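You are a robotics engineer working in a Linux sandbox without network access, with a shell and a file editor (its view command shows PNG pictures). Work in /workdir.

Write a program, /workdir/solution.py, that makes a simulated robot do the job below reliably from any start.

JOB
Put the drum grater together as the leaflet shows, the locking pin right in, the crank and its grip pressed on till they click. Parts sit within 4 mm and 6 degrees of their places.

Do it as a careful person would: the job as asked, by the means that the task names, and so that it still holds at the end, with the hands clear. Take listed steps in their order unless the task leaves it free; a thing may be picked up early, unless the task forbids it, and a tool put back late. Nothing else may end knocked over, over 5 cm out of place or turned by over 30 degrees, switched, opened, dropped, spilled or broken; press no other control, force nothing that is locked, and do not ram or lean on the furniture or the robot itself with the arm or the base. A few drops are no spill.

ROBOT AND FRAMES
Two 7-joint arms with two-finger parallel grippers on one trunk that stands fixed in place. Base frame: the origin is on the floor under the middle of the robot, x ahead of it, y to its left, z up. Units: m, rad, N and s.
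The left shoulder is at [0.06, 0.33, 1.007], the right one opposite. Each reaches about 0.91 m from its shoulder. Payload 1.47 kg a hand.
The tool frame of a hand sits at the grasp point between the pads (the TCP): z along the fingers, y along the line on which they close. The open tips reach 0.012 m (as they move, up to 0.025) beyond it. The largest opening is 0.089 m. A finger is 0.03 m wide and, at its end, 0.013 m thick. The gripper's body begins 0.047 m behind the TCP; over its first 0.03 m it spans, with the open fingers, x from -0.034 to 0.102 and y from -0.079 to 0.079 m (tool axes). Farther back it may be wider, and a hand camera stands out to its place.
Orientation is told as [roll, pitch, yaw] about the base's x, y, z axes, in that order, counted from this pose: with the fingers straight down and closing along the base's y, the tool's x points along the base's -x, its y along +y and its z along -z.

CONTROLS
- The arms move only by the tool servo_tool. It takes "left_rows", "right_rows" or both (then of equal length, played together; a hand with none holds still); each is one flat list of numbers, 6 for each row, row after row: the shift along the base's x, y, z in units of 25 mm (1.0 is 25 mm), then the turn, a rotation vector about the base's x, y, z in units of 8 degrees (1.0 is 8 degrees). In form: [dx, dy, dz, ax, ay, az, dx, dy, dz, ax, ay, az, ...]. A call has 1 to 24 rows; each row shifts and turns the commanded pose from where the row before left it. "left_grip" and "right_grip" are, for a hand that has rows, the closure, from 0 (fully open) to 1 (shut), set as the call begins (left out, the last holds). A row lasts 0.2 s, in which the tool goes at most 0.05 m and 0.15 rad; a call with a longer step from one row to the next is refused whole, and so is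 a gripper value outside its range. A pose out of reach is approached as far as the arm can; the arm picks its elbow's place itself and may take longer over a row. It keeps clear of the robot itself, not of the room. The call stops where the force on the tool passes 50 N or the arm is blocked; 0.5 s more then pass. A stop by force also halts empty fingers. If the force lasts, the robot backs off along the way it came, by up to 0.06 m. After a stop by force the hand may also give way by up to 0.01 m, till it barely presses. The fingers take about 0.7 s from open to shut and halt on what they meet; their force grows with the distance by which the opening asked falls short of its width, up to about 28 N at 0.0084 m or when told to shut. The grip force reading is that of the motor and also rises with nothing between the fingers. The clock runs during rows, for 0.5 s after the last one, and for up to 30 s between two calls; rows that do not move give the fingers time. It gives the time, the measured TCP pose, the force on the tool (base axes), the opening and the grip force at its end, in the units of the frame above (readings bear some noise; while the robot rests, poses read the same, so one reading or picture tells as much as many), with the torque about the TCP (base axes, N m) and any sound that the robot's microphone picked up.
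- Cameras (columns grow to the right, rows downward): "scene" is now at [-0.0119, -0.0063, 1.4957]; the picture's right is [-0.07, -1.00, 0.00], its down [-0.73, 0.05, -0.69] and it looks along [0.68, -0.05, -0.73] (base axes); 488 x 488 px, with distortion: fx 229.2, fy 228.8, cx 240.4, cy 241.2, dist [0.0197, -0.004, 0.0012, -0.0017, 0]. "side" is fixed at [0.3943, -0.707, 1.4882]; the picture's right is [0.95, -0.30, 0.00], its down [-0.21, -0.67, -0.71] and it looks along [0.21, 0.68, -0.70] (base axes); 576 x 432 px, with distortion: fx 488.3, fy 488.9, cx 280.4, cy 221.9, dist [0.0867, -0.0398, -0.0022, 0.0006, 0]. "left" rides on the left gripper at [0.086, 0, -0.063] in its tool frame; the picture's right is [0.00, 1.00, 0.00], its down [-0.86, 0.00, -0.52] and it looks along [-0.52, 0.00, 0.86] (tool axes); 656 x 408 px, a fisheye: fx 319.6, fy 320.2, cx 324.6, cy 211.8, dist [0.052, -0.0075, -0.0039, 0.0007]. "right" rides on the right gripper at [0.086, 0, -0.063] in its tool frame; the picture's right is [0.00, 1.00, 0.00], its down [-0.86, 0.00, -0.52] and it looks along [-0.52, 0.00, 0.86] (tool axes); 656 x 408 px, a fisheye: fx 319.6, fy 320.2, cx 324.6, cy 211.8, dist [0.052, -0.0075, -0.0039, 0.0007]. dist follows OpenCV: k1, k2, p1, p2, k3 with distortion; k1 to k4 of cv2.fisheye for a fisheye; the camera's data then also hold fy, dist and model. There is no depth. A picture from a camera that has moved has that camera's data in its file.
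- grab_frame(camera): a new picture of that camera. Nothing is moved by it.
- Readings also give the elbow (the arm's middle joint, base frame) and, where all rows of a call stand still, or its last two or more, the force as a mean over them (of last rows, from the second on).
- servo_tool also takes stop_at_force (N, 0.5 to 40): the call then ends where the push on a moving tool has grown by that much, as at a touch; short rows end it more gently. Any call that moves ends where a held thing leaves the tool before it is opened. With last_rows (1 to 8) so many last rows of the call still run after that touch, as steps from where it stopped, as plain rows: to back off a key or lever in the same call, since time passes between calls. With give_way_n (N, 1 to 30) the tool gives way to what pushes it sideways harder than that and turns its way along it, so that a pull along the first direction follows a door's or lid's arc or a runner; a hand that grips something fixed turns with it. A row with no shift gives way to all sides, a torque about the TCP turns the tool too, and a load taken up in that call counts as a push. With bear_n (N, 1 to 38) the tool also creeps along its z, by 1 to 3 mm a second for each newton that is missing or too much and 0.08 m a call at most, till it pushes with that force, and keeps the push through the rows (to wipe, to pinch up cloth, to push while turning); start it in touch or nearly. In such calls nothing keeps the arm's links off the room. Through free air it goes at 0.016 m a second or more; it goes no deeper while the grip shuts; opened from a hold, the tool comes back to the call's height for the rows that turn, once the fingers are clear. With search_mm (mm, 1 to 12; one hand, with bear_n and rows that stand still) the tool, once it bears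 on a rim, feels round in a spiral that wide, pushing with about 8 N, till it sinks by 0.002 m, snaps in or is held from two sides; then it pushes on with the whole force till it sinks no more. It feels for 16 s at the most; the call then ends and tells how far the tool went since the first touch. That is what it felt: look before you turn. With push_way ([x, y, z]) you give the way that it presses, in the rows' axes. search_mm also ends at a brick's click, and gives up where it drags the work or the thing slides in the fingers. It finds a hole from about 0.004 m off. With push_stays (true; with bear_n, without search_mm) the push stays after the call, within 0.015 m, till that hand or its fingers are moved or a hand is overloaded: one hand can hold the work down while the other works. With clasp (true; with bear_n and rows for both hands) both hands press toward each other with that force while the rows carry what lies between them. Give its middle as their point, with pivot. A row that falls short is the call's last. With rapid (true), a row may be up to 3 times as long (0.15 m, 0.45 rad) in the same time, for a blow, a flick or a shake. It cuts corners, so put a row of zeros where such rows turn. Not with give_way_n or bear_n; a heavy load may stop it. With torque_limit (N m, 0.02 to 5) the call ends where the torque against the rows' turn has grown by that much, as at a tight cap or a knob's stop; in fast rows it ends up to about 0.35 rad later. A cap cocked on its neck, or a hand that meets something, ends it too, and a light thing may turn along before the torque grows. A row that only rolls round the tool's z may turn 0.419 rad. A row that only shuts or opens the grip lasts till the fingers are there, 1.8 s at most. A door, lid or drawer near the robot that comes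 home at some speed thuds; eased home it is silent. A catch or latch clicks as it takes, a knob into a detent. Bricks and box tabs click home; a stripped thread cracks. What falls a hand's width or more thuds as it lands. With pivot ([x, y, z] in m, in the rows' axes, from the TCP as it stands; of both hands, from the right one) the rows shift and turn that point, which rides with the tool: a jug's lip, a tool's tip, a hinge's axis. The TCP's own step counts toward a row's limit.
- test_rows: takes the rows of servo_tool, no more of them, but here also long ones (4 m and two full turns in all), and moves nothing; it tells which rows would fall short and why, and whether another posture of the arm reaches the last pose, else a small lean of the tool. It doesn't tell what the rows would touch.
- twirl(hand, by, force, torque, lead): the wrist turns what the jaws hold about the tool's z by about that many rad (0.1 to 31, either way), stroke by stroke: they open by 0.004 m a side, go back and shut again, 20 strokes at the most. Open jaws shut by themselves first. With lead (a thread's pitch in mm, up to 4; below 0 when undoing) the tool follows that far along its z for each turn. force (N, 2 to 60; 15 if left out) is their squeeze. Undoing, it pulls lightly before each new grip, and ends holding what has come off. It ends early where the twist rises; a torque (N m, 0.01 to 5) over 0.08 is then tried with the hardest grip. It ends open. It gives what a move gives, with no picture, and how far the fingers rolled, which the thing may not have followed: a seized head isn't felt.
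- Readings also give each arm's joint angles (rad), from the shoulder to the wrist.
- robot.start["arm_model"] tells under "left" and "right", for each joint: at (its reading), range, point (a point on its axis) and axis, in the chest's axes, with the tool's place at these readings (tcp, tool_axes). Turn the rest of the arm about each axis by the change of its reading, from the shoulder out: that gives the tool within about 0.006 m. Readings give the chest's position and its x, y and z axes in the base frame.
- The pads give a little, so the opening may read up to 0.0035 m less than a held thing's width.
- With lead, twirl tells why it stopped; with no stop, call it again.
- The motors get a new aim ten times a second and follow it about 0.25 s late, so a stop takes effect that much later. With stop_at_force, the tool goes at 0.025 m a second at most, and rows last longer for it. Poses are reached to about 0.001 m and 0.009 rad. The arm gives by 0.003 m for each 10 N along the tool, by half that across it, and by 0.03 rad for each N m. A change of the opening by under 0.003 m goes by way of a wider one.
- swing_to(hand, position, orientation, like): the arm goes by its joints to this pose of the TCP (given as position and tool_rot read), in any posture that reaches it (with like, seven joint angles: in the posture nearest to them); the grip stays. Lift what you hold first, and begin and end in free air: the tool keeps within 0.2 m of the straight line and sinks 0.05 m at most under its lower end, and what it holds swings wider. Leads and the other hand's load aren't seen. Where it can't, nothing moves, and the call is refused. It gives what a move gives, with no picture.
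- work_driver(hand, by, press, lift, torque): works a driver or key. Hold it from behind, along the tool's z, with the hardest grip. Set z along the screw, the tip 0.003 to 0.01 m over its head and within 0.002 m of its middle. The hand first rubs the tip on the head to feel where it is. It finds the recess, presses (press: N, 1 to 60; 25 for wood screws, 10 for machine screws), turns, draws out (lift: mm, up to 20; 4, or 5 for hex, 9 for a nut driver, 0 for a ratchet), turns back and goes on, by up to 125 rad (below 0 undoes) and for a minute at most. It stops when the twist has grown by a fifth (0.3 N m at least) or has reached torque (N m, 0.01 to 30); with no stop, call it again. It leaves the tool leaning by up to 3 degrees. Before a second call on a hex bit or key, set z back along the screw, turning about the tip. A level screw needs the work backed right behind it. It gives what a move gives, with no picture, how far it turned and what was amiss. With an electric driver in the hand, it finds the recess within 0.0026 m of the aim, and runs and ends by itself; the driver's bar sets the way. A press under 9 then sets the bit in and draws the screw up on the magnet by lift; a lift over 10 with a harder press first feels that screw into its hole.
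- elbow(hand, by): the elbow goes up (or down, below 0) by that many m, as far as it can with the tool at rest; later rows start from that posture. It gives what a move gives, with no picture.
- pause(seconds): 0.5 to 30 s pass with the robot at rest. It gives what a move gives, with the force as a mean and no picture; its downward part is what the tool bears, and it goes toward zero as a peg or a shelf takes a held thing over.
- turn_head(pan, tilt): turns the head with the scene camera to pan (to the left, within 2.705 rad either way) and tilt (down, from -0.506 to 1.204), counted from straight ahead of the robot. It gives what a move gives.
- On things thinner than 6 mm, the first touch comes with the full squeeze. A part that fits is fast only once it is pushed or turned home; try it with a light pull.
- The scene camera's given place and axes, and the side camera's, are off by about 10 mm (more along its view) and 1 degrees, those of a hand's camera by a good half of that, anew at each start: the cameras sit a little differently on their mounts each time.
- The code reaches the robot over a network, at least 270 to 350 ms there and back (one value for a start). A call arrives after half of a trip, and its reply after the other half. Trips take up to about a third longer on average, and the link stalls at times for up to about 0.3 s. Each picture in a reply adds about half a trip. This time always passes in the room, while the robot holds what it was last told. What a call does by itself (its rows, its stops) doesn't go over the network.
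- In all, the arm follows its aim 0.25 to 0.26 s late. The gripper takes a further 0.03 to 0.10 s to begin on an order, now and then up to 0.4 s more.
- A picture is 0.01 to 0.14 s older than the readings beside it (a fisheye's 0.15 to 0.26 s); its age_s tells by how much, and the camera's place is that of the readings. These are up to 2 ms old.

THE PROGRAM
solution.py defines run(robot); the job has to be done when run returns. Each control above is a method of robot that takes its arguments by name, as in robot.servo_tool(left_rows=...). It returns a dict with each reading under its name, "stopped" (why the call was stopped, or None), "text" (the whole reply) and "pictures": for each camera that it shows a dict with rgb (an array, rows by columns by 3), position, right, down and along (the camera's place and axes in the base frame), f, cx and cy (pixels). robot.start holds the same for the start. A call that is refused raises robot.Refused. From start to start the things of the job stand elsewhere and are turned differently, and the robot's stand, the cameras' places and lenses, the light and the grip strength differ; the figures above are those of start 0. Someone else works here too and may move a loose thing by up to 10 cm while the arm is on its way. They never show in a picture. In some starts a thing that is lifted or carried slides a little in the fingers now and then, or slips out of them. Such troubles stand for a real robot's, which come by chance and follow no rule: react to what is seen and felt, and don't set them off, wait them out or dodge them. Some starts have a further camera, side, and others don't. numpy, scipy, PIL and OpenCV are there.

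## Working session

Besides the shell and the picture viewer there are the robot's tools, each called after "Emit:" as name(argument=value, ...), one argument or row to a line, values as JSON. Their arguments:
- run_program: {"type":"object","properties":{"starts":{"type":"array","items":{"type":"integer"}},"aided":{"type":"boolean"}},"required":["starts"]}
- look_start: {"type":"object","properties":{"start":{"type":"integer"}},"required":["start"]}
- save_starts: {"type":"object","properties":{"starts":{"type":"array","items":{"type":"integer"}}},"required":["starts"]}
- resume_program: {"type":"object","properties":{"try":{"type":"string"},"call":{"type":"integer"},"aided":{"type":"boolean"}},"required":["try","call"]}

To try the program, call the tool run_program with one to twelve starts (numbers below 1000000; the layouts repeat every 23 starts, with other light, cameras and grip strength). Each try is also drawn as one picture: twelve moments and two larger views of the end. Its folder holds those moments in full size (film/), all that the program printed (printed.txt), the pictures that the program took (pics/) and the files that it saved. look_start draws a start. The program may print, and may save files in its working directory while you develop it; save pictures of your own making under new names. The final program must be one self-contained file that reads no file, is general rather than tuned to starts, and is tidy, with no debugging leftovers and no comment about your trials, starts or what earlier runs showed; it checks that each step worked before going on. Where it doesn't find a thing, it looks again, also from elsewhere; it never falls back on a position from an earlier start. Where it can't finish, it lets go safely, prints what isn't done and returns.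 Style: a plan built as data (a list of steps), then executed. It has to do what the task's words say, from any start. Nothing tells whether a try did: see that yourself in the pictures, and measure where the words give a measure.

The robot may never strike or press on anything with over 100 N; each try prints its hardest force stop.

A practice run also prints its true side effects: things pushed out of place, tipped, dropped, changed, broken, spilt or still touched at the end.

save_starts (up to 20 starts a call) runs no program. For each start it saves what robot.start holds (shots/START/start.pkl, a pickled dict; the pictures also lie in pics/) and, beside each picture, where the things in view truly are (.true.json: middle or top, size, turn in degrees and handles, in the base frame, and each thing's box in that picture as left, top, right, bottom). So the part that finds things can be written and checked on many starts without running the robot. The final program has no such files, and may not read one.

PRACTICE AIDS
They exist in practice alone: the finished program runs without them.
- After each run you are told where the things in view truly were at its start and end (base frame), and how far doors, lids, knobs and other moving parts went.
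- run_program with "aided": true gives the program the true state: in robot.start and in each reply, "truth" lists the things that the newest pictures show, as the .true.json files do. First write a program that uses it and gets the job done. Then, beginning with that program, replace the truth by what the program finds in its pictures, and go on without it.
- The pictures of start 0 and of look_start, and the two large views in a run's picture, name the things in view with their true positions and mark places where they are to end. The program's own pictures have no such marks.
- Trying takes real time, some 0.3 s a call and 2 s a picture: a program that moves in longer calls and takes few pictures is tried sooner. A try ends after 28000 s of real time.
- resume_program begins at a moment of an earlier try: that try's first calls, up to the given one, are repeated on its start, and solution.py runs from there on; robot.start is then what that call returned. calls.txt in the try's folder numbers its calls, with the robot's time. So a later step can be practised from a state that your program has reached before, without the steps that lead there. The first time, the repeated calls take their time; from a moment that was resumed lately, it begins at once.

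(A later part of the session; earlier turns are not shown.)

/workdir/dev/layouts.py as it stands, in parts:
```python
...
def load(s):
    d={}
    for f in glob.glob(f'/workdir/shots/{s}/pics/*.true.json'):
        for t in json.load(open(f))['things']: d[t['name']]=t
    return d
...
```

```bash
cd /workdir; cat src/a_geometry.py src/b_shapes.py src/c_hand.py
```

```text
"""Puts the drum grater together.

The hand cameras find the parts by matching edge models of them, and are
calibrated on the way. The foot is slid to a spot that both arms reach, and the
parts are then fitted in the leaflet's order, as PLAN lists them.
Poses are 4 x 4 matrices in the base frame; part drawings are in millimetres.
"""
import itertools
from dataclasses import dataclass, field

import cv2
import numpy as np
from scipy.spatial.transform import Rotation

MM = 1e-3
TABLE = 0.74
TRAY_FLOOR = 4 * MM
HANDS = ("left", "right")
SIDE = {"left": 1, "right": -1}
UP = np.array([0.0, 0.0, 1.0])


class Setback(Exception):
    """A step did not work out; it may be tried again."""


# ---------------------------------------------------------------- geometry

def frame(position=(0, 0, 0), axes=np.eye(3)):
    pose = np.eye(4)
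    pose[:3, :3], pose[:3, 3] = axes, position
    return pose


def at(x, y, z):
    """A shift given in millimetres."""
    return frame(np.array([x, y, z]) * MM)


def turn(vector):
    return frame(axes=cv2.Rodrigues(np.asarray(vector, float))[0])


def rx(degrees):
    return turn([np.radians(degrees), 0, 0])


def ry(degrees):
    return turn([0, np.radians(degrees), 0])


def rz(degrees):
    return turn([0, 0, np.radians(degrees)])


def inv(pose):
    return np.linalg.inv(pose)


def apply(pose, points):
    return points @ pose[:3, :3].T + pose[:3, 3]


def shifted(pose, by):
    return frame(by) @ pose


def rotvec(pose):
    return Rotation.from_matrix(pose[..., :3, :3]).as_rotvec()


def unit(vectors):
    return vectors / (np.linalg.norm(vectors, axis=-1, keepdims=True) + 1e-12)


def length(vector):
    return float(np.linalg.norm(vector))


def wrap(degrees):
    return (degrees + 180) % 360 - 180


def heading(pose):
    return np.degrees(np.arctan2(pose[1, 0], pose[0, 0]))


def angle(a, b):
    """Degrees between two unit vectors."""
    return np.degrees(np.arccos(np.clip(a @ b, -1, 1)))


def swing(a, b):
    """The shortest rotation vector that takes unit vector a to b."""
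    axis = np.cross(a, b)
    if length(axis) < 1e-9:
        axis = np.cross(a, [0.6, 0.8, 0] if abs(a[2]) > 0.9 else UP)
    return unit(axis) * np.radians(angle(a, b))


def tool(position, azimuth, tilt=0):
    """A hand with its camera towards the azimuth, fingers tilted that way."""
    return frame(position) @ rz(azimuth) @ ry(-tilt) @ rx(180)


def line(start, end, step=0.04, spin=0.14, long_way=False):
    """Poses from start to end; the twist may go the long way round."""
    lean = swing(start[:3, 2], end[:3, 2])
    rest = (turn(lean) @ start)[:3, :3].T @ end[:3, :3]
    twist = np.arctan2(rest[1, 0], rest[0, 0])
    if long_way:
        twist -= np.copysign(2 * np.pi, twist)
    way = end[:3, 3] - start[:3, 3]
    count = max(1, int(np.ceil(max(length(way) / step, np.hypot(length(lean), twist) / spin))))
    return [frame(start[:3, 3] + way * s, (turn(lean * s) @ start @ turn(UP * twist * s))[:3, :3])
            for s in np.arange(1, count + 1) / count]


# ------------------------------------------------------------------ shapes

def loft(rings, place=np.eye(4), arc=5):
    """Rings stacked along z: (z, radius) or (z, half x, half y, corner radius)."""
    stack = []
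    for z, *size in rings:
        a, b, r = size * 3 if len(size) == 1 else size
        steps = np.arange(8) / 8 if len(size) == 1 else np.linspace(0, 1, arc + 1)
        ring = []
        for quarter, (sx, sy) in enumerate(((1, 1), (-1, 1), (-1, -1), (1, -1))):
            t = (quarter + steps) * np.pi / 2
            ring.append(np.c_[sx * (a - r) + r * np.cos(t), sy * (b - r) + r * np.sin(t), z + 0 * t])
        stack.append(np.vstack(ring))
    return apply(place, np.array(stack) * MM)


def square(rings, place=np.eye(4)):
    return loft([(z, half, half, 0) for z, half in rings], place, arc=0)


def lathe(rings, z=0):
    """A round body along x."""
    return loft(rings, at(0, 0, z) @ ry(90))


def hidden(eye, points, triangles):
    """Which points lie behind one of the triangles, seen from the eye."""
    corners, rays = (triangles - eye).astype(np.float32), (points - eye).astype(np.float32)
    normals = np.cross(corners[:, 1] - corners[:, 0], corners[:, 2] - corners[:, 0])
    depth = np.sum(normals * corners[:, 0], 1)
    corners, normals, depth = corners[depth < 0], normals[depth < 0], depth[depth < 0]
    behind = (rays - MM * unit(rays)).astype(np.float32) @ normals.T < depth
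    for a, b in ((0, 1), (1, 2), (2, 0)):
        behind &= rays @ np.cross(corners[:, a], corners[:, b]).T <= 0
    return behind.any(1)


class Shape:
    """A part's surface: edge samples for the cameras, a cloud for clearance."""

    def __init__(self, *lofts, step=2.5 * MM, clear=False):
        edges, triangles = [], []
        for here in lofts:
            beside = np.roll(here, -1, 1)
            normal = unit(np.cross(beside[1:] - here[:-1], here[1:] - beside[:-1]))
            edges.append(np.stack([here[1:-1], beside[1:-1], normal[:-1], normal[1:]], 2))
            edges.append(np.stack([here[:-1], here[1:], np.roll(normal, 1, 1), normal], 2))
            triangles.append(np.stack([here[:-1], beside[:-1], beside[1:]], 2))
            triangles.append(np.stack([here[:-1], beside[1:], here[1:]], 2))
        edges = np.vstack([e.reshape(-1, 4, 3) for e in edges])
        size = np.linalg.norm(edges[:, 1] - edges[:, 0], axis=1)
        count = np.where(size > 0.2 * MM, np.ceil(size / step), 0).astype(int)
        i = np.repeat(np.arange(len(edges)), count)
        along = (np.arange(len(i)) - (np.cumsum(count) - count)[i] + 0.5) / count[i]
        self.points = edges[i, 0] + (edges[i, 1] - edges[i, 0]) * along[:, None]
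        self.tangents = unit(edges[i, 1] - edges[i, 0])
        self.faces = edges[i, 2:]
        self.weights = size[i] / count[i] / step
        self.sharp = np.sum(self.faces[:, 0] * self.faces[:, 1], 1) < 0.87
        self.clear = clear

        triangles = np.vstack([t.reshape(-1, 3, 3) for t in triangles])
        area = np.linalg.norm(np.cross(*(triangles[:, 1:] - triangles[:, :1]).swapaxes(0, 1)), axis=1)
        self.triangles = triangles[area > 0.3 * MM ** 2]
        dice = np.random.default_rng(0)
        spots = np.einsum("nk,nkd->nd", dice.dirichlet([1, 1, 1], 6000),
                          triangles[dice.choice(len(area), 6000, p=area / area.sum())])
        spots = np.vstack([self.points[self.sharp], spots])
        self.cloud = spots[np.unique(np.round(spots / (2 * step)), axis=0, return_index=True)[1]]
        self.middle = (self.points.min(0) + self.points.max(0)) / 2
        self.radius = np.linalg.norm(self.points - self.middle, axis=1).max()

    def outline(self, eye):
        """Indices of the edge samples that show from the eye (in the part's frame)."""
        facing = np.einsum("nkd,nd->nk", self.faces, eye - self.points) > 0
        i = np.flatnonzero((facing[:, 0] != facing[:, 1]) | (self.sharp & (facing[:, 0] | self.clear)))
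        if self.clear:
            return i
        return i[~hidden(eye, self.points[i] + 0.3 * MM * unit(self.faces[i].sum(1)), self.triangles)]


def cross_holes(half, z, radius):
    return [loft([(half + 0.05, radius + 0.1), (half + 0.05, radius), (half - 3, radius)],
                 at(0, 0, z) @ rx(side)) for side in (-90, 90)]


SHAPES = {
    "tray": Shape(
        loft([(0, 127, 167, 17), (12, 130, 170, 20), (12, 127, 167, 17), (4, 124, 164, 14), (4, 0, 0, 0)]),
        step=5 * MM),
    "foot": Shape(
        loft([(0, 100, 65.5, 24), (12, 100, 65.5, 24), (16, 97, 62.5, 21), (16, 0, 0, 0)]),
        square([(16.1, 26.4), (16.1, 26.3), (44, 23), (44, 18), (40.6, 15.6), (16, 15.6)], at(24, 0, 0)),
        loft([(16, 31.5, 58, 19), (20, 31.5, 58, 19), (20, 29, 55.5, 16.5), (16, 29, 55.5, 16.5)], at(-58, 0, 0)),
        step=3.5 * MM),
    "tub": Shape(
        loft([(0, 0, 0, 0), (0, 26.4, 52.6, 13), (50, 28.3, 54.5, 14), (50, 26.2, 52.4, 12), (2, 24.4, 50.6, 11)]),
        clear=True),
    "column": Shape(
        square([(0, 0), (0, 15), (94, 15), (96, 13.3), (96, 0)]),
        *cross_holes(15, 79.5, 4.6)),
    "housing": Shape(
        square([(0, 0), (0, 20.5), (46, 20.5)]),
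        lathe([(38, 24.4), (-41, 24.4), (-44, 26.9), (-44, 29.7), (41.2, 29.7), (44, 26.9), (44, 6.7), (38, 6.7)], 66.5),
        square([(82, 21.8), (120, 21.8), (120, 19.1), (82, 19.1)]),
        *cross_holes(20.5, 15.7, 4.2)),
    "pin": Shape(
        lathe([(-41, 0), (-41, 6), (-39.5, 7.6), (-5.5, 7.6), (-5.5, 4), (36.5, 4), (41, 1), (41, 0)])),
    "drum": Shape(
        lathe([(34, 22), (-67.5, 22), (-67.5, 23.4), (34.5, 23.4), (37.7, 21.5), (37.7, 5.5), (65, 5.5),
               (67.5, 3.2), (67.5, 0)])),
    "crank": Shape(
        lathe([(-18, 6), (-22.8, 7.5), (-22.8, 11.7), (1, 11.7), (1, 0)], 31),
        lathe([(-10.5, 0), (-10.5, 11.7), (1, 11.7), (1, 3.7), (22, 3.7), (23, 2.7), (23, 0)], -31),
        loft([(-31, 5.4, 7, 0), (31, 5.4, 7, 0)], at(-4.8, 0, 0), arc=0)),
    "grip": Shape(
        lathe([(-15, 4.2), (-19, 5.7), (-19, 11.7), (16.5, 11.7), (19, 9.5), (19, 0)])),
    "hopper": Shape(
        loft([(0, 23, 23, 1), (0, 26.7, 26.5, 2), (14, 26.7, 26.5, 2), (34, 46.2, 29.2, 3), (34, 43, 26, 2),
              (14.3, 18.7, 18.7, 2), (12, 18.7, 18.7, 2)], arc=2)),
    "pusher": Shape(
        loft([(0, 0, 0, 0), (0, 17.5, 17.5, 2), (56, 17.5, 17.5, 2), (58, 15.5, 15.5, 2), (58, 0, 0, 0)], arc=2),
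        loft([(58, 11.5), (78, 11.5), (82, 8), (82, 0)])),
}


# -------------------------------------------------------------------- hand

OPEN = 0.089
CAMERA = at(86, 0, -63)


def tip_depth(opening):
    """How far the fingertips reach beyond the grasp point."""
    return np.sqrt(0.055 ** 2 - (opening / 2 - 0.009) ** 2) - 0.0314


def finger_boxes(opening):
    """Both fingers as (low corner, high corner) boxes in the tool frame."""
    tip, pad = tip_depth(opening) / MM, opening / 2 / MM
    boxes = np.array([[(-15, pad, tip - 40), (15, pad + 13, tip)],
                      [(-17, pad, tip - 52), (17, pad + 24, tip - 32)],
                      [(-17, pad, tip - 75), (17, pad + 35, tip - 44)]]) * MM
    return np.concatenate([boxes, np.sort(boxes * [1, -1, 1], axis=1)])
```

```bash
cd /workdir; cat src/d_vision.py; cat dev/vis.py dev/t1.py dev/survey0.py dev/kin.py
```

```text
# ------------------------------------------------------------------ vision

class View:
    """One picture of a hand camera. mounts holds each camera's correction."""

    def __init__(self, picture, hand, tool_pose, opening, mounts):
        self.hand, self.mounts, self.tool = hand, mounts, tool_pose
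        self.focal = np.array([picture["f"], picture["fy"]])
        self.centre = np.array([picture["cx"], picture["cy"]])
        self.dist = np.array(picture["dist"][:4])
        axes = np.array([picture["right"], picture["down"], picture["along"]]).T
        self.told = frame(picture["position"], Rotation.from_matrix(axes).as_matrix())
        self.opening = opening
        rgb = np.asarray(picture["rgb"], np.float32)
        self.rgb = cv2.GaussianBlur(rgb, (0, 0), 0.7)
        self.tone = cv2.GaussianBlur(np.sqrt(rgb + 20) * 22, (0, 0), 0.7)
        self.remask()

    @property
    def camera(self):
        return self.told @ self.mounts[self.hand]

    @property
    def eye(self):
        return self.camera[:3, 3]

    def pixel(self, points):
        ray = apply(inv(self.camera), points)
        off = np.hypot(ray[..., 0], ray[..., 1]) + 1e-12
        theta = np.minimum(np.arctan2(off, ray[..., 2]), 1.5)
        bent = theta * np.polyval(np.r_[self.dist[::-1], 1], theta ** 2)
        return ray[..., :2] * (bent / off)[..., None] * self.focal + self.centre

    def remask(self):
        """Marks the pixels that show the room, not the fingers or the lens's rim."""
        rows, columns = np.indices(self.rgb.shape[:2])
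        free = np.hypot(columns - self.centre[0], rows - self.centre[1]) < 350
        free[:3] = free[-3:] = free[:, :3] = free[:, -3:] = False
        self.free = free.astype(np.uint8)
        for box in finger_boxes(self.opening):
            corners = np.array(list(itertools.product(*box.T)))
            hull = cv2.convexHull(self.pixel(apply(self.tool, corners)).astype(np.int32))
            cv2.fillConvexPoly(self.free, hull, 0)
            cv2.polylines(self.free, [hull], True, 0, 9)

    def shows(self, pixels):
        return sample(self.free, pixels, cv2.INTER_NEAREST) > 0

    def steps(self, pixels, normals, reach):
        """Offsets and heights of the strongest steps in tone along each normal."""
        offsets = np.arange(-reach - 1, reach + 1.01, 0.5)
        scan = pixels[:, None] + offsets[:, None] * normals[:, None]
        beside = normals[:, None, ::-1] * [1.5, -1.5]
        tone = sum(sample(self.tone, scan + side * beside, cv2.INTER_CUBIC) for side in (-1, 0, 1)) / 3
        slope = tone[:, 2:] - tone[:, :-2]
        grey = slope.mean(2)
        slope = np.sqrt(grey ** 2 + 2 * np.sum((slope - grey[..., None]) ** 2, 2))
        before, here, after = slope[:, :-2], slope[:, 1:-1], slope[:, 2:]
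        height = np.where((here > before) & (here >= after), here, 0)
        place = offsets[2:-2] + 0.25 * (before - after) / np.minimum(before - 2 * here + after, -1e-6)
        best = np.argsort(-height, 1)[:, :6]
        height = np.take_along_axis(height, best, 1)
        return np.where(height > 0, np.take_along_axis(place, best, 1), 0), height


def sample(image, pixels, how=cv2.INTER_LINEAR):
    grid = pixels.astype(np.float32)
    if grid.ndim == 2:
        return cv2.remap(image, grid[None], None, how)[0] if len(grid) else np.zeros((0,) + image.shape[2:])
    return cv2.remap(image, grid, None, how)


class Atlas:
    """What several views show of level edges, by place, height and direction."""
    WAYS = 8
    LAYER = TRAY_FLOOR

    def __init__(self, views, low, high, cell):
        self.low, self.cell = np.array(low), cell
        self.size = np.ceil((np.array(high) - low) / cell).astype(int)
        self.layers, self.sheets = {}, []
        for view in views:
            grain = (view.eye[2] - TABLE) / 330
            across = np.arange(-480, 480) * grain
            ground = np.stack(np.broadcast_arrays(view.eye[0] + across[:, None], view.eye[1] + across, TABLE), 2)
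            pixels = view.pixel(ground)
            tone = sample(view.tone, pixels)
            dx, dy = cv2.Sobel(tone, -1, 0, 1) / 8, cv2.Sobel(tone, -1, 1, 0) / 8
            xx, yy, xy = (dx * dx).mean(2), (dy * dy).mean(2), (dx * dy).mean(2)
            power = np.hypot(xx - yy, 2 * xy)
            edge = power / (power + 2.5 ** 2)
            way = np.arctan2(2 * xy, xx - yy)
            slant = np.hypot(across[:, None], across) / (330 * grain)
            trust = (cv2.erode(sample(view.free, pixels), np.ones((5, 5))) / (1 + slant ** 4)).astype(np.float32)
            spread = np.ones((int(2.2 * cell / grain) | 1,) * 2, np.uint8)
            maps = [cv2.dilate(edge * np.maximum(np.cos(way - 2 * np.pi * k / self.WAYS), 0).astype(np.float32) ** 2,
                               spread) for k in range(self.WAYS)]
            clutter = cv2.blur(sum(maps) / self.WAYS, (15, 15))
            maps = [np.maximum(m - clutter, 0) * trust for m in maps] + [trust]
            self.sheets.append((view, grain, [(m * 255).astype(np.uint8) for m in maps]))

    def flatten(self, view, grain, image, z):
        """A view's top-down image, resampled on the atlas's grid at height z."""
        scale = (view.eye[2] - TABLE) / max(view.eye[2] - z, 0.01) / grain
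        start = (self.low - view.eye[:2]) * scale + 480
        warp = np.array([[scale * self.cell, 0, start[1]], [0, scale * self.cell, start[0]]])
        return cv2.warpAffine(image, warp, tuple(self.size[::-1]), flags=cv2.INTER_LINEAR | cv2.WARP_INVERSE_MAP)

    def layer(self, level):
        if level not in self.layers:
            total = np.zeros((self.WAYS + 1, *self.size), np.float32)
            for view, grain, maps in self.sheets:
                for k, image in enumerate(maps):
                    total[k] += self.flatten(view, grain, image, TABLE + level * self.LAYER)
            self.layers[level] = (total[:-1] * 255 / (total[-1] + 100)).astype(np.uint8)
        return self.layers[level]

    def places(self):
        return self.low + np.stack(np.indices(self.size), 2) * self.cell

    def match(self, shape, rest, span, raised, allowed, count):
        """The best (score, pose) pairs for a shape that rests as given, turned by up to span."""
        i = shape.outline(apply(inv(rest), UP * 3))
        tangents = shape.tangents[i] @ rest[:3, :3].T
        weights = shape.weights[i] * (np.abs(tangents[:, 2]) < 0.5)
        points = apply(rest, shape.points[i])
        if shape.clear:
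            weights *= np.where(points[:, 2] > points[:, 2].max() / 2, 1, 0.2)
        chosen = np.searchsorted(np.cumsum(weights), (np.arange(71) + 0.5) / 71 * weights.sum())
        points, tangents = points[chosen], tangents[chosen]
        levels = np.round(points[:, 2] / self.LAYER).astype(int)
        pad = int(np.hypot(points[:, 0], points[:, 1]).max() / self.cell) + 2
        stack = {level: np.pad(np.where(raised, self.layer(level + 1), self.layer(level)),
                               ((0, 0), (pad, pad), (pad, pad))) for level in set(levels)}
        best, best_yaw = np.zeros(self.size, np.uint16), np.zeros(self.size)
        for yaw in np.linspace(0, span, int(np.radians(span) * max(pad, 14) / 1.6) + 1, endpoint=False):
            cells = np.round(apply(rz(yaw), points)[:, :2] / self.cell).astype(int) + pad
            ways = np.degrees(np.arctan2(tangents[:, 1], tangents[:, 0])) + yaw + 90
            ways = np.round(ways / 180 * self.WAYS).astype(int) % self.WAYS
            total = np.zeros(self.size, np.uint16)
            for level, way, (x, y) in zip(levels, ways, cells):
                total += stack[level][way, x:x + self.size[0], y:y + self.size[1]]
            best_yaw[total > best] = yaw
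            np.maximum(best, total, out=best)
        score, found = best / (255 * len(points)) * allowed, []
        for _ in range(count):
            x, y = np.unravel_index(score.argmax(), score.shape)
            place = np.r_[self.low + np.array([x, y]) * self.cell, TABLE + TRAY_FLOOR * raised[x, y]]
            found.append((score[x, y], frame(place) @ rz(best_yaw[x, y]) @ rest))
            near = max(5, pad // 2)
            score[max(x - near, 0):x + near, max(y - near, 0):y + near] = 0
        return found


@dataclass
class Guess:
    """A shape's pose being fitted. slack: its freedom (mm, degrees) along axes."""
    shape: Shape
    pose: np.ndarray
    views: list
    slack: tuple = (20, 20, 0.01, 0.01, 0.01, 20)
    axes: np.ndarray = field(default_factory=lambda: np.eye(3))
    covers: np.ndarray = field(default_factory=lambda: np.zeros((0, 3, 3)))
    score: float = 0
    seen: float = 0

    def visible(self, view):
        i = self.shape.outline(apply(inv(self.pose), view.eye))
        i = i[view.shows(view.pixel(apply(self.pose, self.shape.points[i])))]
        return i[~hidden(view.eye, apply(self.pose, self.shape.points[i]), self.covers)]


def fit(guesses, blurs=(3, 2, 1.3, 0.9), mounts=None):
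    """Pulls the shapes' edges onto the pictures' edges, and with mounts the cameras too."""
    units = np.r_[[MM] * 3, [np.radians(1)] * 3]
    count = 6 * len(guesses)
    slack = np.r_[np.ravel([g.slack for g in guesses]), [6, 6, 8, 0.7, 0.7, 0.7] * 2 if mounts else []]
    moved = np.zeros(len(slack))
    if mounts:
        moved[count:] = np.ravel([np.r_[mounts[h][:3, 3], rotvec(mounts[h])] / units for h in HANDS])
    shown = {}
    for turn_number, blur in enumerate(blurs):
        rows = []
        for n, guess in enumerate(guesses):
            middle = apply(guess.pose, guess.shape.middle)
            for view in guess.views:
                if turn_number % 3 == 0:
                    shown[n, view] = guess.visible(view)
                i = shown[n, view]
                if len(i) < 5:
                    continue
                points = apply(guess.pose, guess.shape.points[i])
                pixels = view.pixel(points)
                flow = (view.pixel(points + 1e-5 * np.eye(3)[:, None]) - pixels) / 1e-5
                along = np.einsum("dnk,nd->nk", flow, guess.shape.tangents[i] @ guess.pose[:3, :3].T)
                normals = unit(along)[:, ::-1] * [1, -1]
                pull = np.einsum("dnk,nk->nd", flow, normals)
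                slopes = np.zeros((len(i), len(slack)))
                slopes[:, 6 * n:6 * n + 6] = np.c_[pull @ guess.axes,
                                                   np.cross(points - middle, pull) @ guess.axes] * units
                if mounts:
                    k, axes = count + 6 * HANDS.index(view.hand), view.camera[:3, :3]
                    slopes[:, k:k + 6] = -np.c_[pull @ axes, np.cross(points - view.eye, pull) @ axes] * units
                weights = guess.shape.weights[i] * np.minimum(np.linalg.norm(along, axis=1) / 1200, 1)
                rows.append((slopes, *view.steps(pixels, normals, np.ceil(2.5 * blur) + 1), weights,
                             np.full(len(i), n)))
        if not rows:
            return
        slopes, offsets, heights, weights, owner = (np.concatenate(column) for column in zip(*rows))
        clearness = heights ** 2 / (heights ** 2 + 4 ** 2)
        change = np.zeros(len(slack))
        for _ in range(8):
            belief = clearness * np.exp(-0.5 * ((offsets - (slopes @ change)[:, None]) / blur) ** 2)
            share = belief / (belief.sum(1, keepdims=True) + 0.15) * weights[:, None] / 10
            change = np.linalg.solve(slopes.T @ (slopes * share.sum(1)[:, None]) + np.diag(slack ** -2.0),
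                                     slopes.T @ (share * offsets).sum(1) - moved / slack ** 2)
        moved += change
        for n, guess in enumerate(guesses):
            step = change[6 * n:6 * n + 6] * units
            middle = apply(guess.pose, guess.shape.middle)
            guess.pose = frame(middle + guess.axes @ step[:3]) @ turn(guess.axes @ step[3:]) @ frame(-middle) @ guess.pose
            guess.seen = weights[owner == n].sum()
            guess.score = (weights * belief.max(1))[owner == n].sum() / (guess.seen + 5)
        for k, hand in enumerate(HANDS if mounts else ()):
            step = change[count + 6 * k:count + 6 * k + 6] * units
            mounts[hand] = mounts[hand] @ frame(step[:3]) @ turn(step[3:])


import sys,pickle,glob,time
for f in sorted(glob.glob('/workdir/src/[a-e]_*.py')): exec(compile(open(f).read(),f,'exec'))
np.set_printoptions(precision=2,suppress=True,linewidth=170)
def loadlog(s): return pickle.load(open(glob.glob(f'/workdir/runs/0[12][90]_start{s}/log.pkl')[0],'rb'))
def truths(L):
    T={t['name']:t for l in L for t in l['truth']}; X={}
    for name,t in T.items():
        n=name.split()[-1]; c=np.array(t['centre'])
        if n=='pin': X[n]=frame(c)@rz(t['yaw']+90)
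        elif n=='drum': X[n]=frame(c)@rz(T['drum tray']['yaw'])
        elif n=='grip': X[n]=frame(c)@rz(T['crank tray']['yaw'])
        elif n=='crank': X[n]=frame(c)@rz(t['yaw']-90)@rx(90)
        elif n=='tray': X[name]=frame([c[0],c[1],0.74])@rz(t['yaw'])
        elif n in SHAPES: X[n]=frame([c[0],c[1],t['foot_top_z'][0]])@rz(t['yaw'])
    return X
def getviews(L):
    M={h:np.eye(4) for h in HANDS}
    return M,[View(l['pic'],l['hand'],l['tool'],l['w'],M) for l in L]
def shp(n): return SHAPES[n.split()[-1]]
def overlay(v,items,Z=2,mask=True):
    im=cv2.resize((255*(v.rgb/255)**.75).astype(np.uint8),None,fx=Z,fy=Z,interpolation=cv2.INTER_CUBIC)
    if mask: im[cv2.resize(v.free,None,fx=Z,fy=Z,interpolation=cv2.INTER_NEAREST)==0,1]//=2
    for s,X in items:
        i=Guess(s,X,[]).visible(v)
        for a in (v.pixel(apply(X,s.points[i]))+.5)*Z-.5: cv2.circle(im,tuple(np.round(a*8).astype(int)),6,(0,255,0),-1,cv2.LINE_AA,3)
    return im
def save(im,n='a'): cv2.imwrite(f'/workdir/pics/{n}.png',im[:,:,::-1])
from vis import *
for s in (23,24,30):
    L=loadlog(s); M,V=getviews(L); X=truths(L); t=time.time()
    G=[Guess(shp(n),x,V) for n,x in X.items()]
    fit(G[:1]+G[-2:],(8,8,6,4,3),M); fit(G,(4,3,2,1.5,1,.9),M)
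    print(s,time.time()-t,[np.r_[M[h][:3,3]*1e3,np.degrees(rotvec(M[h]))] for h in HANDS])
    for g,(n,x) in zip(G,X.items()): print('  ',n,(g.pose-x)[:3,3]*1e3,round(wrap(heading(g.pose)-heading(x)),1),round(g.score,2),round(g.seen))
for v in V: v.remask()
save(np.vstack([overlay(V[i],[(g.shape,g.pose) for g in G]) for i in (4,7)]))
import pickle
CAM=at(86,0,-63)
def from_camera(p,az,tilt):
    T=tool((0,0,0),az,tilt); return frame(np.array(p)-(T@CAM)[:3,3])@T
SURVEY=[((0.56,0.15,1.10),-90,31),((0.72,0.15,1.10),-25,35),((0.72,0.42,1.10),5,35),((0.50,0.42,1.10),15,35)]
def getpose(r,h): return frame(r[h+'_position'],Rotation.from_euler('xyz',r[h+'_tool_rot']).as_matrix()@np.diag([-1.,1,-1]))
def run(robot):
    r=robot.start; log=[dict(hand=h,pic=r['pictures'][h],tool=getpose(r,h),w=r[h+'_grip_width'],truth=r.get('truth')) for h in HANDS]
    for h in HANDS:
        if r[h+'_joint angles'][6]>0: 
            r=robot.swing_to(hand=h,position=[0.43,0.3*SIDE[h],1.05],orientation=[0,0,0.8*SIDE[h]],like=[0,0,0,1.8,0,1.2,-2])
    for p,az,tilt in SURVEY:
        P={}
        for h in HANDS:
            s=SIDE[h]; P[h]=[getpose(r,h)]+line(getpose(r,h),from_camera((p[0],p[1]*s,p[2]),az*s,tilt))
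        n=max(len(x) for x in P.values())+1; rows={}
        for h in HANDS:
            x=P[h]+[P[h][-1]]*(n-len(P[h])); rows[h+'_rows']=[float(v) for a,b in zip(x,x[1:]) for v in np.r_[(b-a)[:3,3]/0.025,rotvec(b@inv(a))/np.radians(8)]]
        r=robot.servo_tool(**rows)
        e=[round(length((getpose(r,h)-P[h][-1])[:3,3])*1e3,1) for h in HANDS]
        if r['stopped'] or max(e)>3: print(r['stopped'],e,r['left_joint angles'],r['right_joint angles'])
        for h in HANDS:
            g=robot.grab_frame(camera=h); log.append(dict(hand=h,pic=g['pictures'][h],tool=getpose(r,h),w=r[h+'_grip_width'],truth=g.get('truth'),q=r[h+'_joint angles']))
    pickle.dump(log,open('log.pkl','wb'))
import numpy as np
from scipy.spatial.transform import Rotation as Rot
def skew(a): return np.array([[0,-a[2],a[1]],[a[2],0,-a[0]],[-a[1],a[0],0]])
class Arm:
    def __init__(s,start,h):
        m=start['arm_model'][h]; c=np.array(start['chest position']); A=np.array(start['chest axes']).T
        s.at=np.array(m['at']); s.lo,s.hi=np.array(m['range']).T
        s.pt=np.array(m['point'])@A.T+c; ax=np.array(m['axis'])@A.T; s.ax=ax/np.linalg.norm(ax,axis=1)[:,None]
        s.K=[skew(a) for a in s.ax]; s.K2=[k@k for k in s.K]
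        s.tcp=A@np.array(m['tcp'])+c; s.Rt=Rot.from_matrix(A@np.array(m['tool_axes']).T).as_matrix()
    def fk(s,q):
        R=np.eye(3); t=np.zeros(3); P=np.zeros((7,3)); W=np.zeros((7,3))
        for i in range(7):
            P[i]=R@s.pt[i]+t; W[i]=R@s.ax[i]; d=q[i]-s.at[i]
            R=R@(np.eye(3)+np.sin(d)*s.K[i]+(1-np.cos(d))*s.K2[i]); t=P[i]-R@s.pt[i]
        return R@s.tcp+t,R@s.Rt,P,W
    def ik(s,p,R,q0,it=60,margin=0.03):
        q=np.array(q0,float)
        for _ in range(it):
            a,Ra,P,W=s.fk(q); e=np.r_[p-a,0.2*Rot.from_matrix(R@Ra.T).as_rotvec()]
            n=np.linalg.norm(e)
            if n<2e-4: break
            J=np.r_[np.cross(W,a-P).T,0.2*W.T]
            if n>0.08: e*=0.08/n
            q=np.clip(q+J.T@np.linalg.solve(J@J.T+2e-4*np.eye(6),e),s.lo+margin,s.hi-margin)
        return q,n
```

```bash
cd /workdir; cat dev/xlib.py dev/mlib.py; cat dev/e9.py dev/e8.py; cat dev/layouts.py; python -c "
import pickle
s=pickle.load(open('shots/0/start.pkl','rb')); print(s.keys()); print(s['arm_model']['left']); print(s['pictures']['left'].keys()); print(s['pictures']['scene'].keys())"
```

```text
import os
def P4(p=(0,0,0),R=None):
    T=np.eye(4); T[:3,3]=p
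    if R is not None: T[:3,:3]=R
    return T
def G(p,yaw,tilt=0): return P4(np.array(p)*1e-3,Rz(yaw)@Ry(-tilt)@R0)
def sh(T,d): return P4(T[:3,3]+np.array(d),T[:3,:3])
F=P4((0.4971,-0.0219,0.74),Rz(-81.1))
def L(x,y,z): return F@P4(np.array([x,y,z])*1e-3)
ex,ey,ez=F[:3,:3].T
class X(Bot):
    def __init__(s,robot):
        s.r=robot; s.last=robot.start; s.log=[]
        st=pickle.loads(ARM); s.arm={h:Arm(st,h) for h in('left','right')}
    def go(s,h,T,**k): return s.move(h,T[:3,3],T[:3,:3],**k)
    def T(s,h): return P4(*s.pose(h))
    def fine(s,h,T,**k):
        s.go(h,T,quiet=True,**k); s.go(h,T)
    def over(s,h,T,z=1.0,grip=None):
        cur=s.T(h); s.move(h,np.r_[cur[:2,3],max(z,cur[2,3])],quiet=True); s.move(h,np.r_[T[:2,3],z],T[:3,:3],quiet=True,grip=grip)
    def grip(s,h,w):
        s.last=s.r.servo_tool(**{h+'_rows':[0]*6,h+'_grip':float(np.clip(1-w/0.089,0,1))}); print('grip',h,s.last[h+'_grip_width'],s.last[h+'_finger_force'],s.last[h+'_ft_force'],s.last['time'])
    def rest(s,h,tag=''):
        s.last=s.r.pause(seconds=0.6); print('rest',tag,s.last[h+'_ft_force'],s.last[h+'_ft_torque'],s.last[h+'_grip_width'])
    def pick(s,h,T,w,z=0.93):
        s.over(h,T,z,grip=float(max(0,1-(w+0.02)/0.089))); s.go(h,sh(T,(0,0,0.012)),quiet=True); s.fine(h,T); s.rest(h,'empty'); s.grip(h,0); s.go(h,sh(T,(0,0,0.03)),v=0.01,quiet=True); s.rest(h,'held')
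    def push(s,h,T,f,v=0.001,**k):
        s.go(h,T,v=v,stop_at_force=f,**k); s.extra()
        pass
    def extra(s):
        for l in s.last['text'].split('\n'):
            if not l.startswith(('left_','right_','chest','head','time','left joints','right joints','truth')): print('   >',l[:200])
    def tell(s,cam='side'):
        r=s.snap(cam)
        for t in r['truth']:
            if 'size' in t and 'tray' not in t['name']:
                c=np.linalg.inv(F)@np.r_[t['centre'],1]
                if np.abs(c[:2]).max()<0.16: print('   true',t['name'],np.round(c[:3]*1e3,1),t['yaw'],t['tilt'],t['foot_top_z'])
import pickle
R0=np.diag([-1.,1.,-1.])
def rpy(r,p,y): return Rot.from_euler('xyz',[r,p,y]).as_matrix()@R0
def D(*a): return [np.radians(x) for x in a]
def rv(v): return Rot.from_rotvec(v).as_matrix()
def Rx(a): return rv([np.radians(a),0,0])
def Ry(a): return rv([0,np.radians(a),0])
def Rz(a): return rv([0,0,np.radians(a)])
def path(p0,Ra,p1,Rb,lap=0,v=0.045,w=0.14):
    c=np.cross(Ra[:,2],Rb[:,2]); n=np.linalg.norm(c); t=c/max(n,1e-9)*np.arctan2(n,Ra[:,2]@Rb[:,2])
    M=(rv(t)@Ra).T@Rb; phi=np.arctan2(M[1,0],M[0,0]); phi-=lap*2*np.pi*np.sign(phi)
    k=max(1,int(np.ceil(max(np.linalg.norm(p1-p0)/v,np.hypot(np.linalg.norm(t),phi)/w))))
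    return [(p0+(p1-p0)*s,rv(t*s)@Ra@rv([0,0,phi*s])) for s in np.arange(1,k+1)/k]
class Bot:
    def __init__(s,robot):
        s.r=robot; s.last=robot.start; s.arm={h:Arm(robot.start,h) for h in('left','right')} if 'arm_model' in robot.start else None
        s.log=[]
    def pose(s,h):
        return np.array(s.last[h+'_position']), rpy(*s.last[h+'_tool_rot'])
    def q(s,h): return np.array(s.last[h+'_joint angles'])
    def cost(s,h,ps):
        if s.arm is None: return 0
        q=s.q(h); c=0
        for p,R in ps[::2]+ps[-1:]:
            q1,e=s.arm[h].ik(p,R,q,15); c+=np.abs(q1-q)[:6].sum()+100*e; q=q1
        return c
    def follow(s,h,ps,grip=None,**kw):
        p0,Ra=s.pose(h); rows=[]
        for p,R in ps:
            rows.append(list((p-p0)/0.025)+list(Rot.from_matrix(R@Ra.T).as_rotvec()/np.radians(8))); p0,Ra=p,R
        while rows:
            a={h+'_rows':[float(x) for r in rows[:24] for x in r]}; rows=rows[24:]
            if grip is not None: a[h+'_grip']=grip
            s.last=s.r.servo_tool(**a,**kw)
            if s.last['stopped']: print('stopped',s.last['stopped']); break
    def move(s,h,p=None,R=None,grip=None,v=0.045,w=0.14,quiet=False,**kw):
        p0,Ra=s.pose(h); p=p0 if p is None else np.array(p,float); R=Ra if R is None else R
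        a=path(p0,Ra,p,R,0,v,w)
        if Rot.from_matrix(R@Ra.T).magnitude()>0.3:
            b=path(p0,Ra,p,R,1,v,w)
            if s.cost(h,b)+0.5<s.cost(h,a): a=b
        s.follow(h,a,grip,**kw)
        p1,R1=s.pose(h)
        if not quiet: print(h[0],"err",np.round((p1-p)*1000,1),np.round(np.degrees(Rot.from_matrix(R1@R.T).magnitude()),2),"F",s.last[h+'_ft_force'],'w',s.last[h+'_grip_width'],'t',s.last['time'])
        return s.last
    def snap(s,c,tag=''):
        s.last=s.r.pause(seconds=0.5); r=s.r.grab_frame(camera=c)
        s.log.append(dict(tag=tag,cam=c,pic=r['pictures'][c],truth=r.get('truth'),pose={h:s.pose(h) for h in('left','right')},w={h:s.last[h+'_grip_width'] for h in('left','right')},q={h:s.q(h) for h in('left','right')}))
        return r
    def save(s): pickle.dump(s.log,open('log.pkl','wb'))
def truth(r):
    return {t['name']:t for t in r['truth']}
def run(robot):
    b=X(robot)
    for rows in ([4,0,0,0,0,0],[4,0,0,0,0,0, 0,0,0,0,0,-10, 0,0,0,0,0,-10],[4,0,0,0,0,0, 0,0,0,0,0,20, 0,0,0,0,0,20],[8,0,-8,0,0,0,16,0,0,0,0,0],[0,-14,2,0,0,0]):
        r=robot.test_rows(left_rows=rows); print({k:v for k,v in r.items()})
    r=robot.elbow(hand='right',by=0.3); print(r['text'][:900])
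    r=robot.swing_to(hand='left',position=[0.45,0.35,1.05],orientation=[0,0,3.14],like=[0,0,0,1.8,0,1.2,0]); print(r['time'],r['left_joint angles'],r['left_position'],r['left_tool_rot'],r['stopped'])
    r=robot.swing_to(hand='right',position=[0.45,-0.35,1.05],orientation=[0,0,3.14],like=[0,0,0,1.8,0,1.2,0]); print(r['time'],r['right_joint angles'],r['right_position'],r['right_tool_rot'],r['stopped'])
def rest(robot):
    b=X(robot); h='right'
    gr=P4((0.4768,-0.465,0.7557),Rz(-91.5))
    g=P4((0.004,0,-0.0045),Ry(15)@Rz(180)@R0)@P4((0,0,-0.0235))
    b.pick(h,gr@g,0.023,0.92); t=L(112,-14.6,84.5)@g
    b.over(h,sh(t,0.05*ex),0.9); b.fine(h,sh(t,0.03*ex)); b.snap(h,'grip')
    for d in(0.018,0.010,0.005,0.002,0,-0.002,-0.004,-0.007):
        b.push(h,sh(t,d*ex),20,v=0.001)
    b.tell()
    t=L(112,0,84)@P4(R=Rx(13.6))@g
    b.go(h,t,v=0.003); b.rest(h)
    for d in(0.003,0.005,0.007):
        b.push(h,sh(t,d*ex),5,v=0.001)
    b.tell(); b.grip(h,0.04); b.go(h,sh(b.T(h),0.05*ex)); b.snap(h,'grip'); b.tell()
    b.save()
def slide(robot):
    b=X(robot); T=truth(robot.start); f=T['grater foot']; c=np.array(f['centre']); h='left' if c[1]>0 else 'right'
    Fo=P4((c[0],c[1],0.74),Rz(f['yaw'])); d=(-90-f['yaw']+180)%360-180
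    yaw=min((0,90,180,270),key=lambda a:abs((f['yaw']+a+d/2)%360-(150 if h=='left' else 210)))
    g=G((24,0,22+23.6),yaw)
    b.over(h,Fo@g,0.92,grip=1); b.fine(h,sh(Fo@g,(0,0,0.026))); b.rest(h); b.snap(h,'key'); b.go(h,Fo@g,v=0.002,stop_at_force=12); b.rest(h)
    goal=np.array([0.55,c[1]*0.5,0.74]); n=4
    if b.T(h)[2,3]>(Fo@g)[2,3]+0.006: b.save(); return
    for i in range(1,n+1):
        t=P4(Fo[:3,3]+(goal-Fo[:3,3])*i/n,Rz(f['yaw']+d*i/n))@g
        b.go(h,t,v=0.008,w=0.07); print('    ',b.last[h+'_ft_torque'])
    b.rest(h); b.go(h,t@P4(R=Rz(np.sign(d)*4))); b.rest(h); b.go(h,sh(b.T(h),(0,0,0.04)),v=0.003,stop_at_force=20); print(truth(b.snap(h))['grater foot']); b.save()
def run(robot):
    if robot.start['time']>250: rest(robot)
    else: slide(robot)
import json,glob,numpy as np,cv2,pickle
def load(s):
    d={}
    for f in glob.glob(f'/workdir/shots/{s}/pics/*.true.json'):
        for t in json.load(open(f))['things']: d[t['name']]=t
    return d
if __name__=='__main__':
    col={'foot':(120,120,120),'tub':(255,160,0),'column':(0,0,0),'housing':(128,128,0),'pin':(0,0,255),'drum':(80,80,80),'hopper':(200,100,200),'pusher':(0,120,255),'crank':(30,30,30),'grip':(0,200,220),'tray':(200,200,200)}
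    tiles=[]
    for s in range(24):
        im=np.full((210,380,3),255,np.uint8); S=290
        f=lambda p:(int((190-p[1]*S)*8),int((205-(p[0]-0.3)*S)*8))
        if s<23:
            d=load(s)
            for sy in(.33,-.33):
                for r in (.72,): cv2.circle(im,f((.06,sy)),int(r*S*8),(200,255,200),1,cv2.LINE_AA,3)
            for n,t in sorted(d.items(),key=lambda x:'tray' not in x[0]):
                k=n.split()[-1]
                if k not in col: print(s,n); continue
                a,b=t['size'][:2]; y=np.radians(t['yaw'])
                if k=='pin': a,b=.015,.082
                if k=='drum': a,b=.135,.046; y=np.radians(d['locking pin']['yaw'] if 'locking pin' in d else -90)
                if k=='crank': a,b=.085,.046
                if k=='grip': a,b=.038,.023
                if k=='tray': a,b=t['size'][:2]
                R=np.array([[np.cos(y),-np.sin(y)],[np.sin(y),np.cos(y)]]); c=np.array(t['centre'][:2])
                P=[f(c+R@np.array([i*a/2,j*b/2])) for i,j in((1,1),(1,-1),(-1,-1),(-1,1))]
                cv2.polylines(im,[np.array(P)],True,col[k],1,cv2.LINE_AA,3)
                if k in('foot','housing'): cv2.line(im,f(c),f(c+R@np.array([a/2,0])),col[k],1,cv2.LINE_AA,3)
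            cv2.putText(im,str(s),(3,14),0,.5,(0,0,0),1)
            for x in(.4,.5,.6,.7,.8,.9): cv2.putText(im,str(x)[1:],(362,f((x,0))[1]//8+4),0,.35,(0,0,0),1)
        cv2.rectangle(im,(0,0),(379,209),(0,0,0),1); tiles.append(im)
    cv2.imwrite('/workdir/pics/layouts.png',np.vstack([np.hstack(tiles[i:i+4]) for i in range(0,24,4)]))
dict_keys(['stopped', 'text', 'time', 'left_position', 'left_tool_rot', 'left_ft_force', 'left_ft_torque', 'left_grip_width', 'left_finger_force', 'left_joint angles', 'left_elbow', 'right_position', 'right_tool_rot', 'right_ft_force', 'right_ft_torque', 'right_grip_width', 'right_finger_force', 'right_joint angles', 'right_elbow', 'chest position', 'chest axes', 'head pan, tilt', 'pictures', 'arm_model'])
{'at': [0.69412, -0.23248, -0.23928, 2.09631, -0.05725, 1.27182, -2.66337], 'range': [[-3.05433, 3.05433], [-2.02458, 2.05949], [-3.05433, 3.05433], [-0.05236, 3.15905], [-3.05433, 3.05433], [-1.65806, 3.10669], [-3.05433, 3.05433]], 'point': [[0.06, 0.33, 0.0], [0.06, 0.33, 0.0], [0.0081, 0.3732, 0.2851], [0.0542, 0.351, 0.2969], [0.3672, 0.1939, 0.2699], [0.3672, 0.1939, 0.2699], [0.4346, 0.159, 0.1729]], 'axis': [[0.0, 0.0, -1.0], [0.6397, 0.7686, 0.0], [0.177, -0.1473, -0.9731], [0.4441, 0.8943, -0.0546], [-0.8486, 0.4394, 0.2946], [0.4599, 0.888, 0.0], [0.0, -0.0001, 1.0]], 'slides': [False, False, False, False, False, False, False], 'tcp': [0.4346, 0.159, 0.0231], 'tool_axes': [[-1.0, -0.0005, 0.0], [-0.0005, 1.0, 0.0001], [0.0, 0.0001, -1.0]]}
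dict_keys(['position', 'right', 'down', 'along', 'f', 'cx', 'cy', 'fy', 'dist', 'model', 'age_s', 'rgb'])
dict_keys(['position', 'right', 'down', 'along', 'f', 'cx', 'cy', 'fy', 'dist', 'model', 'age_s', 'rgb'])
```

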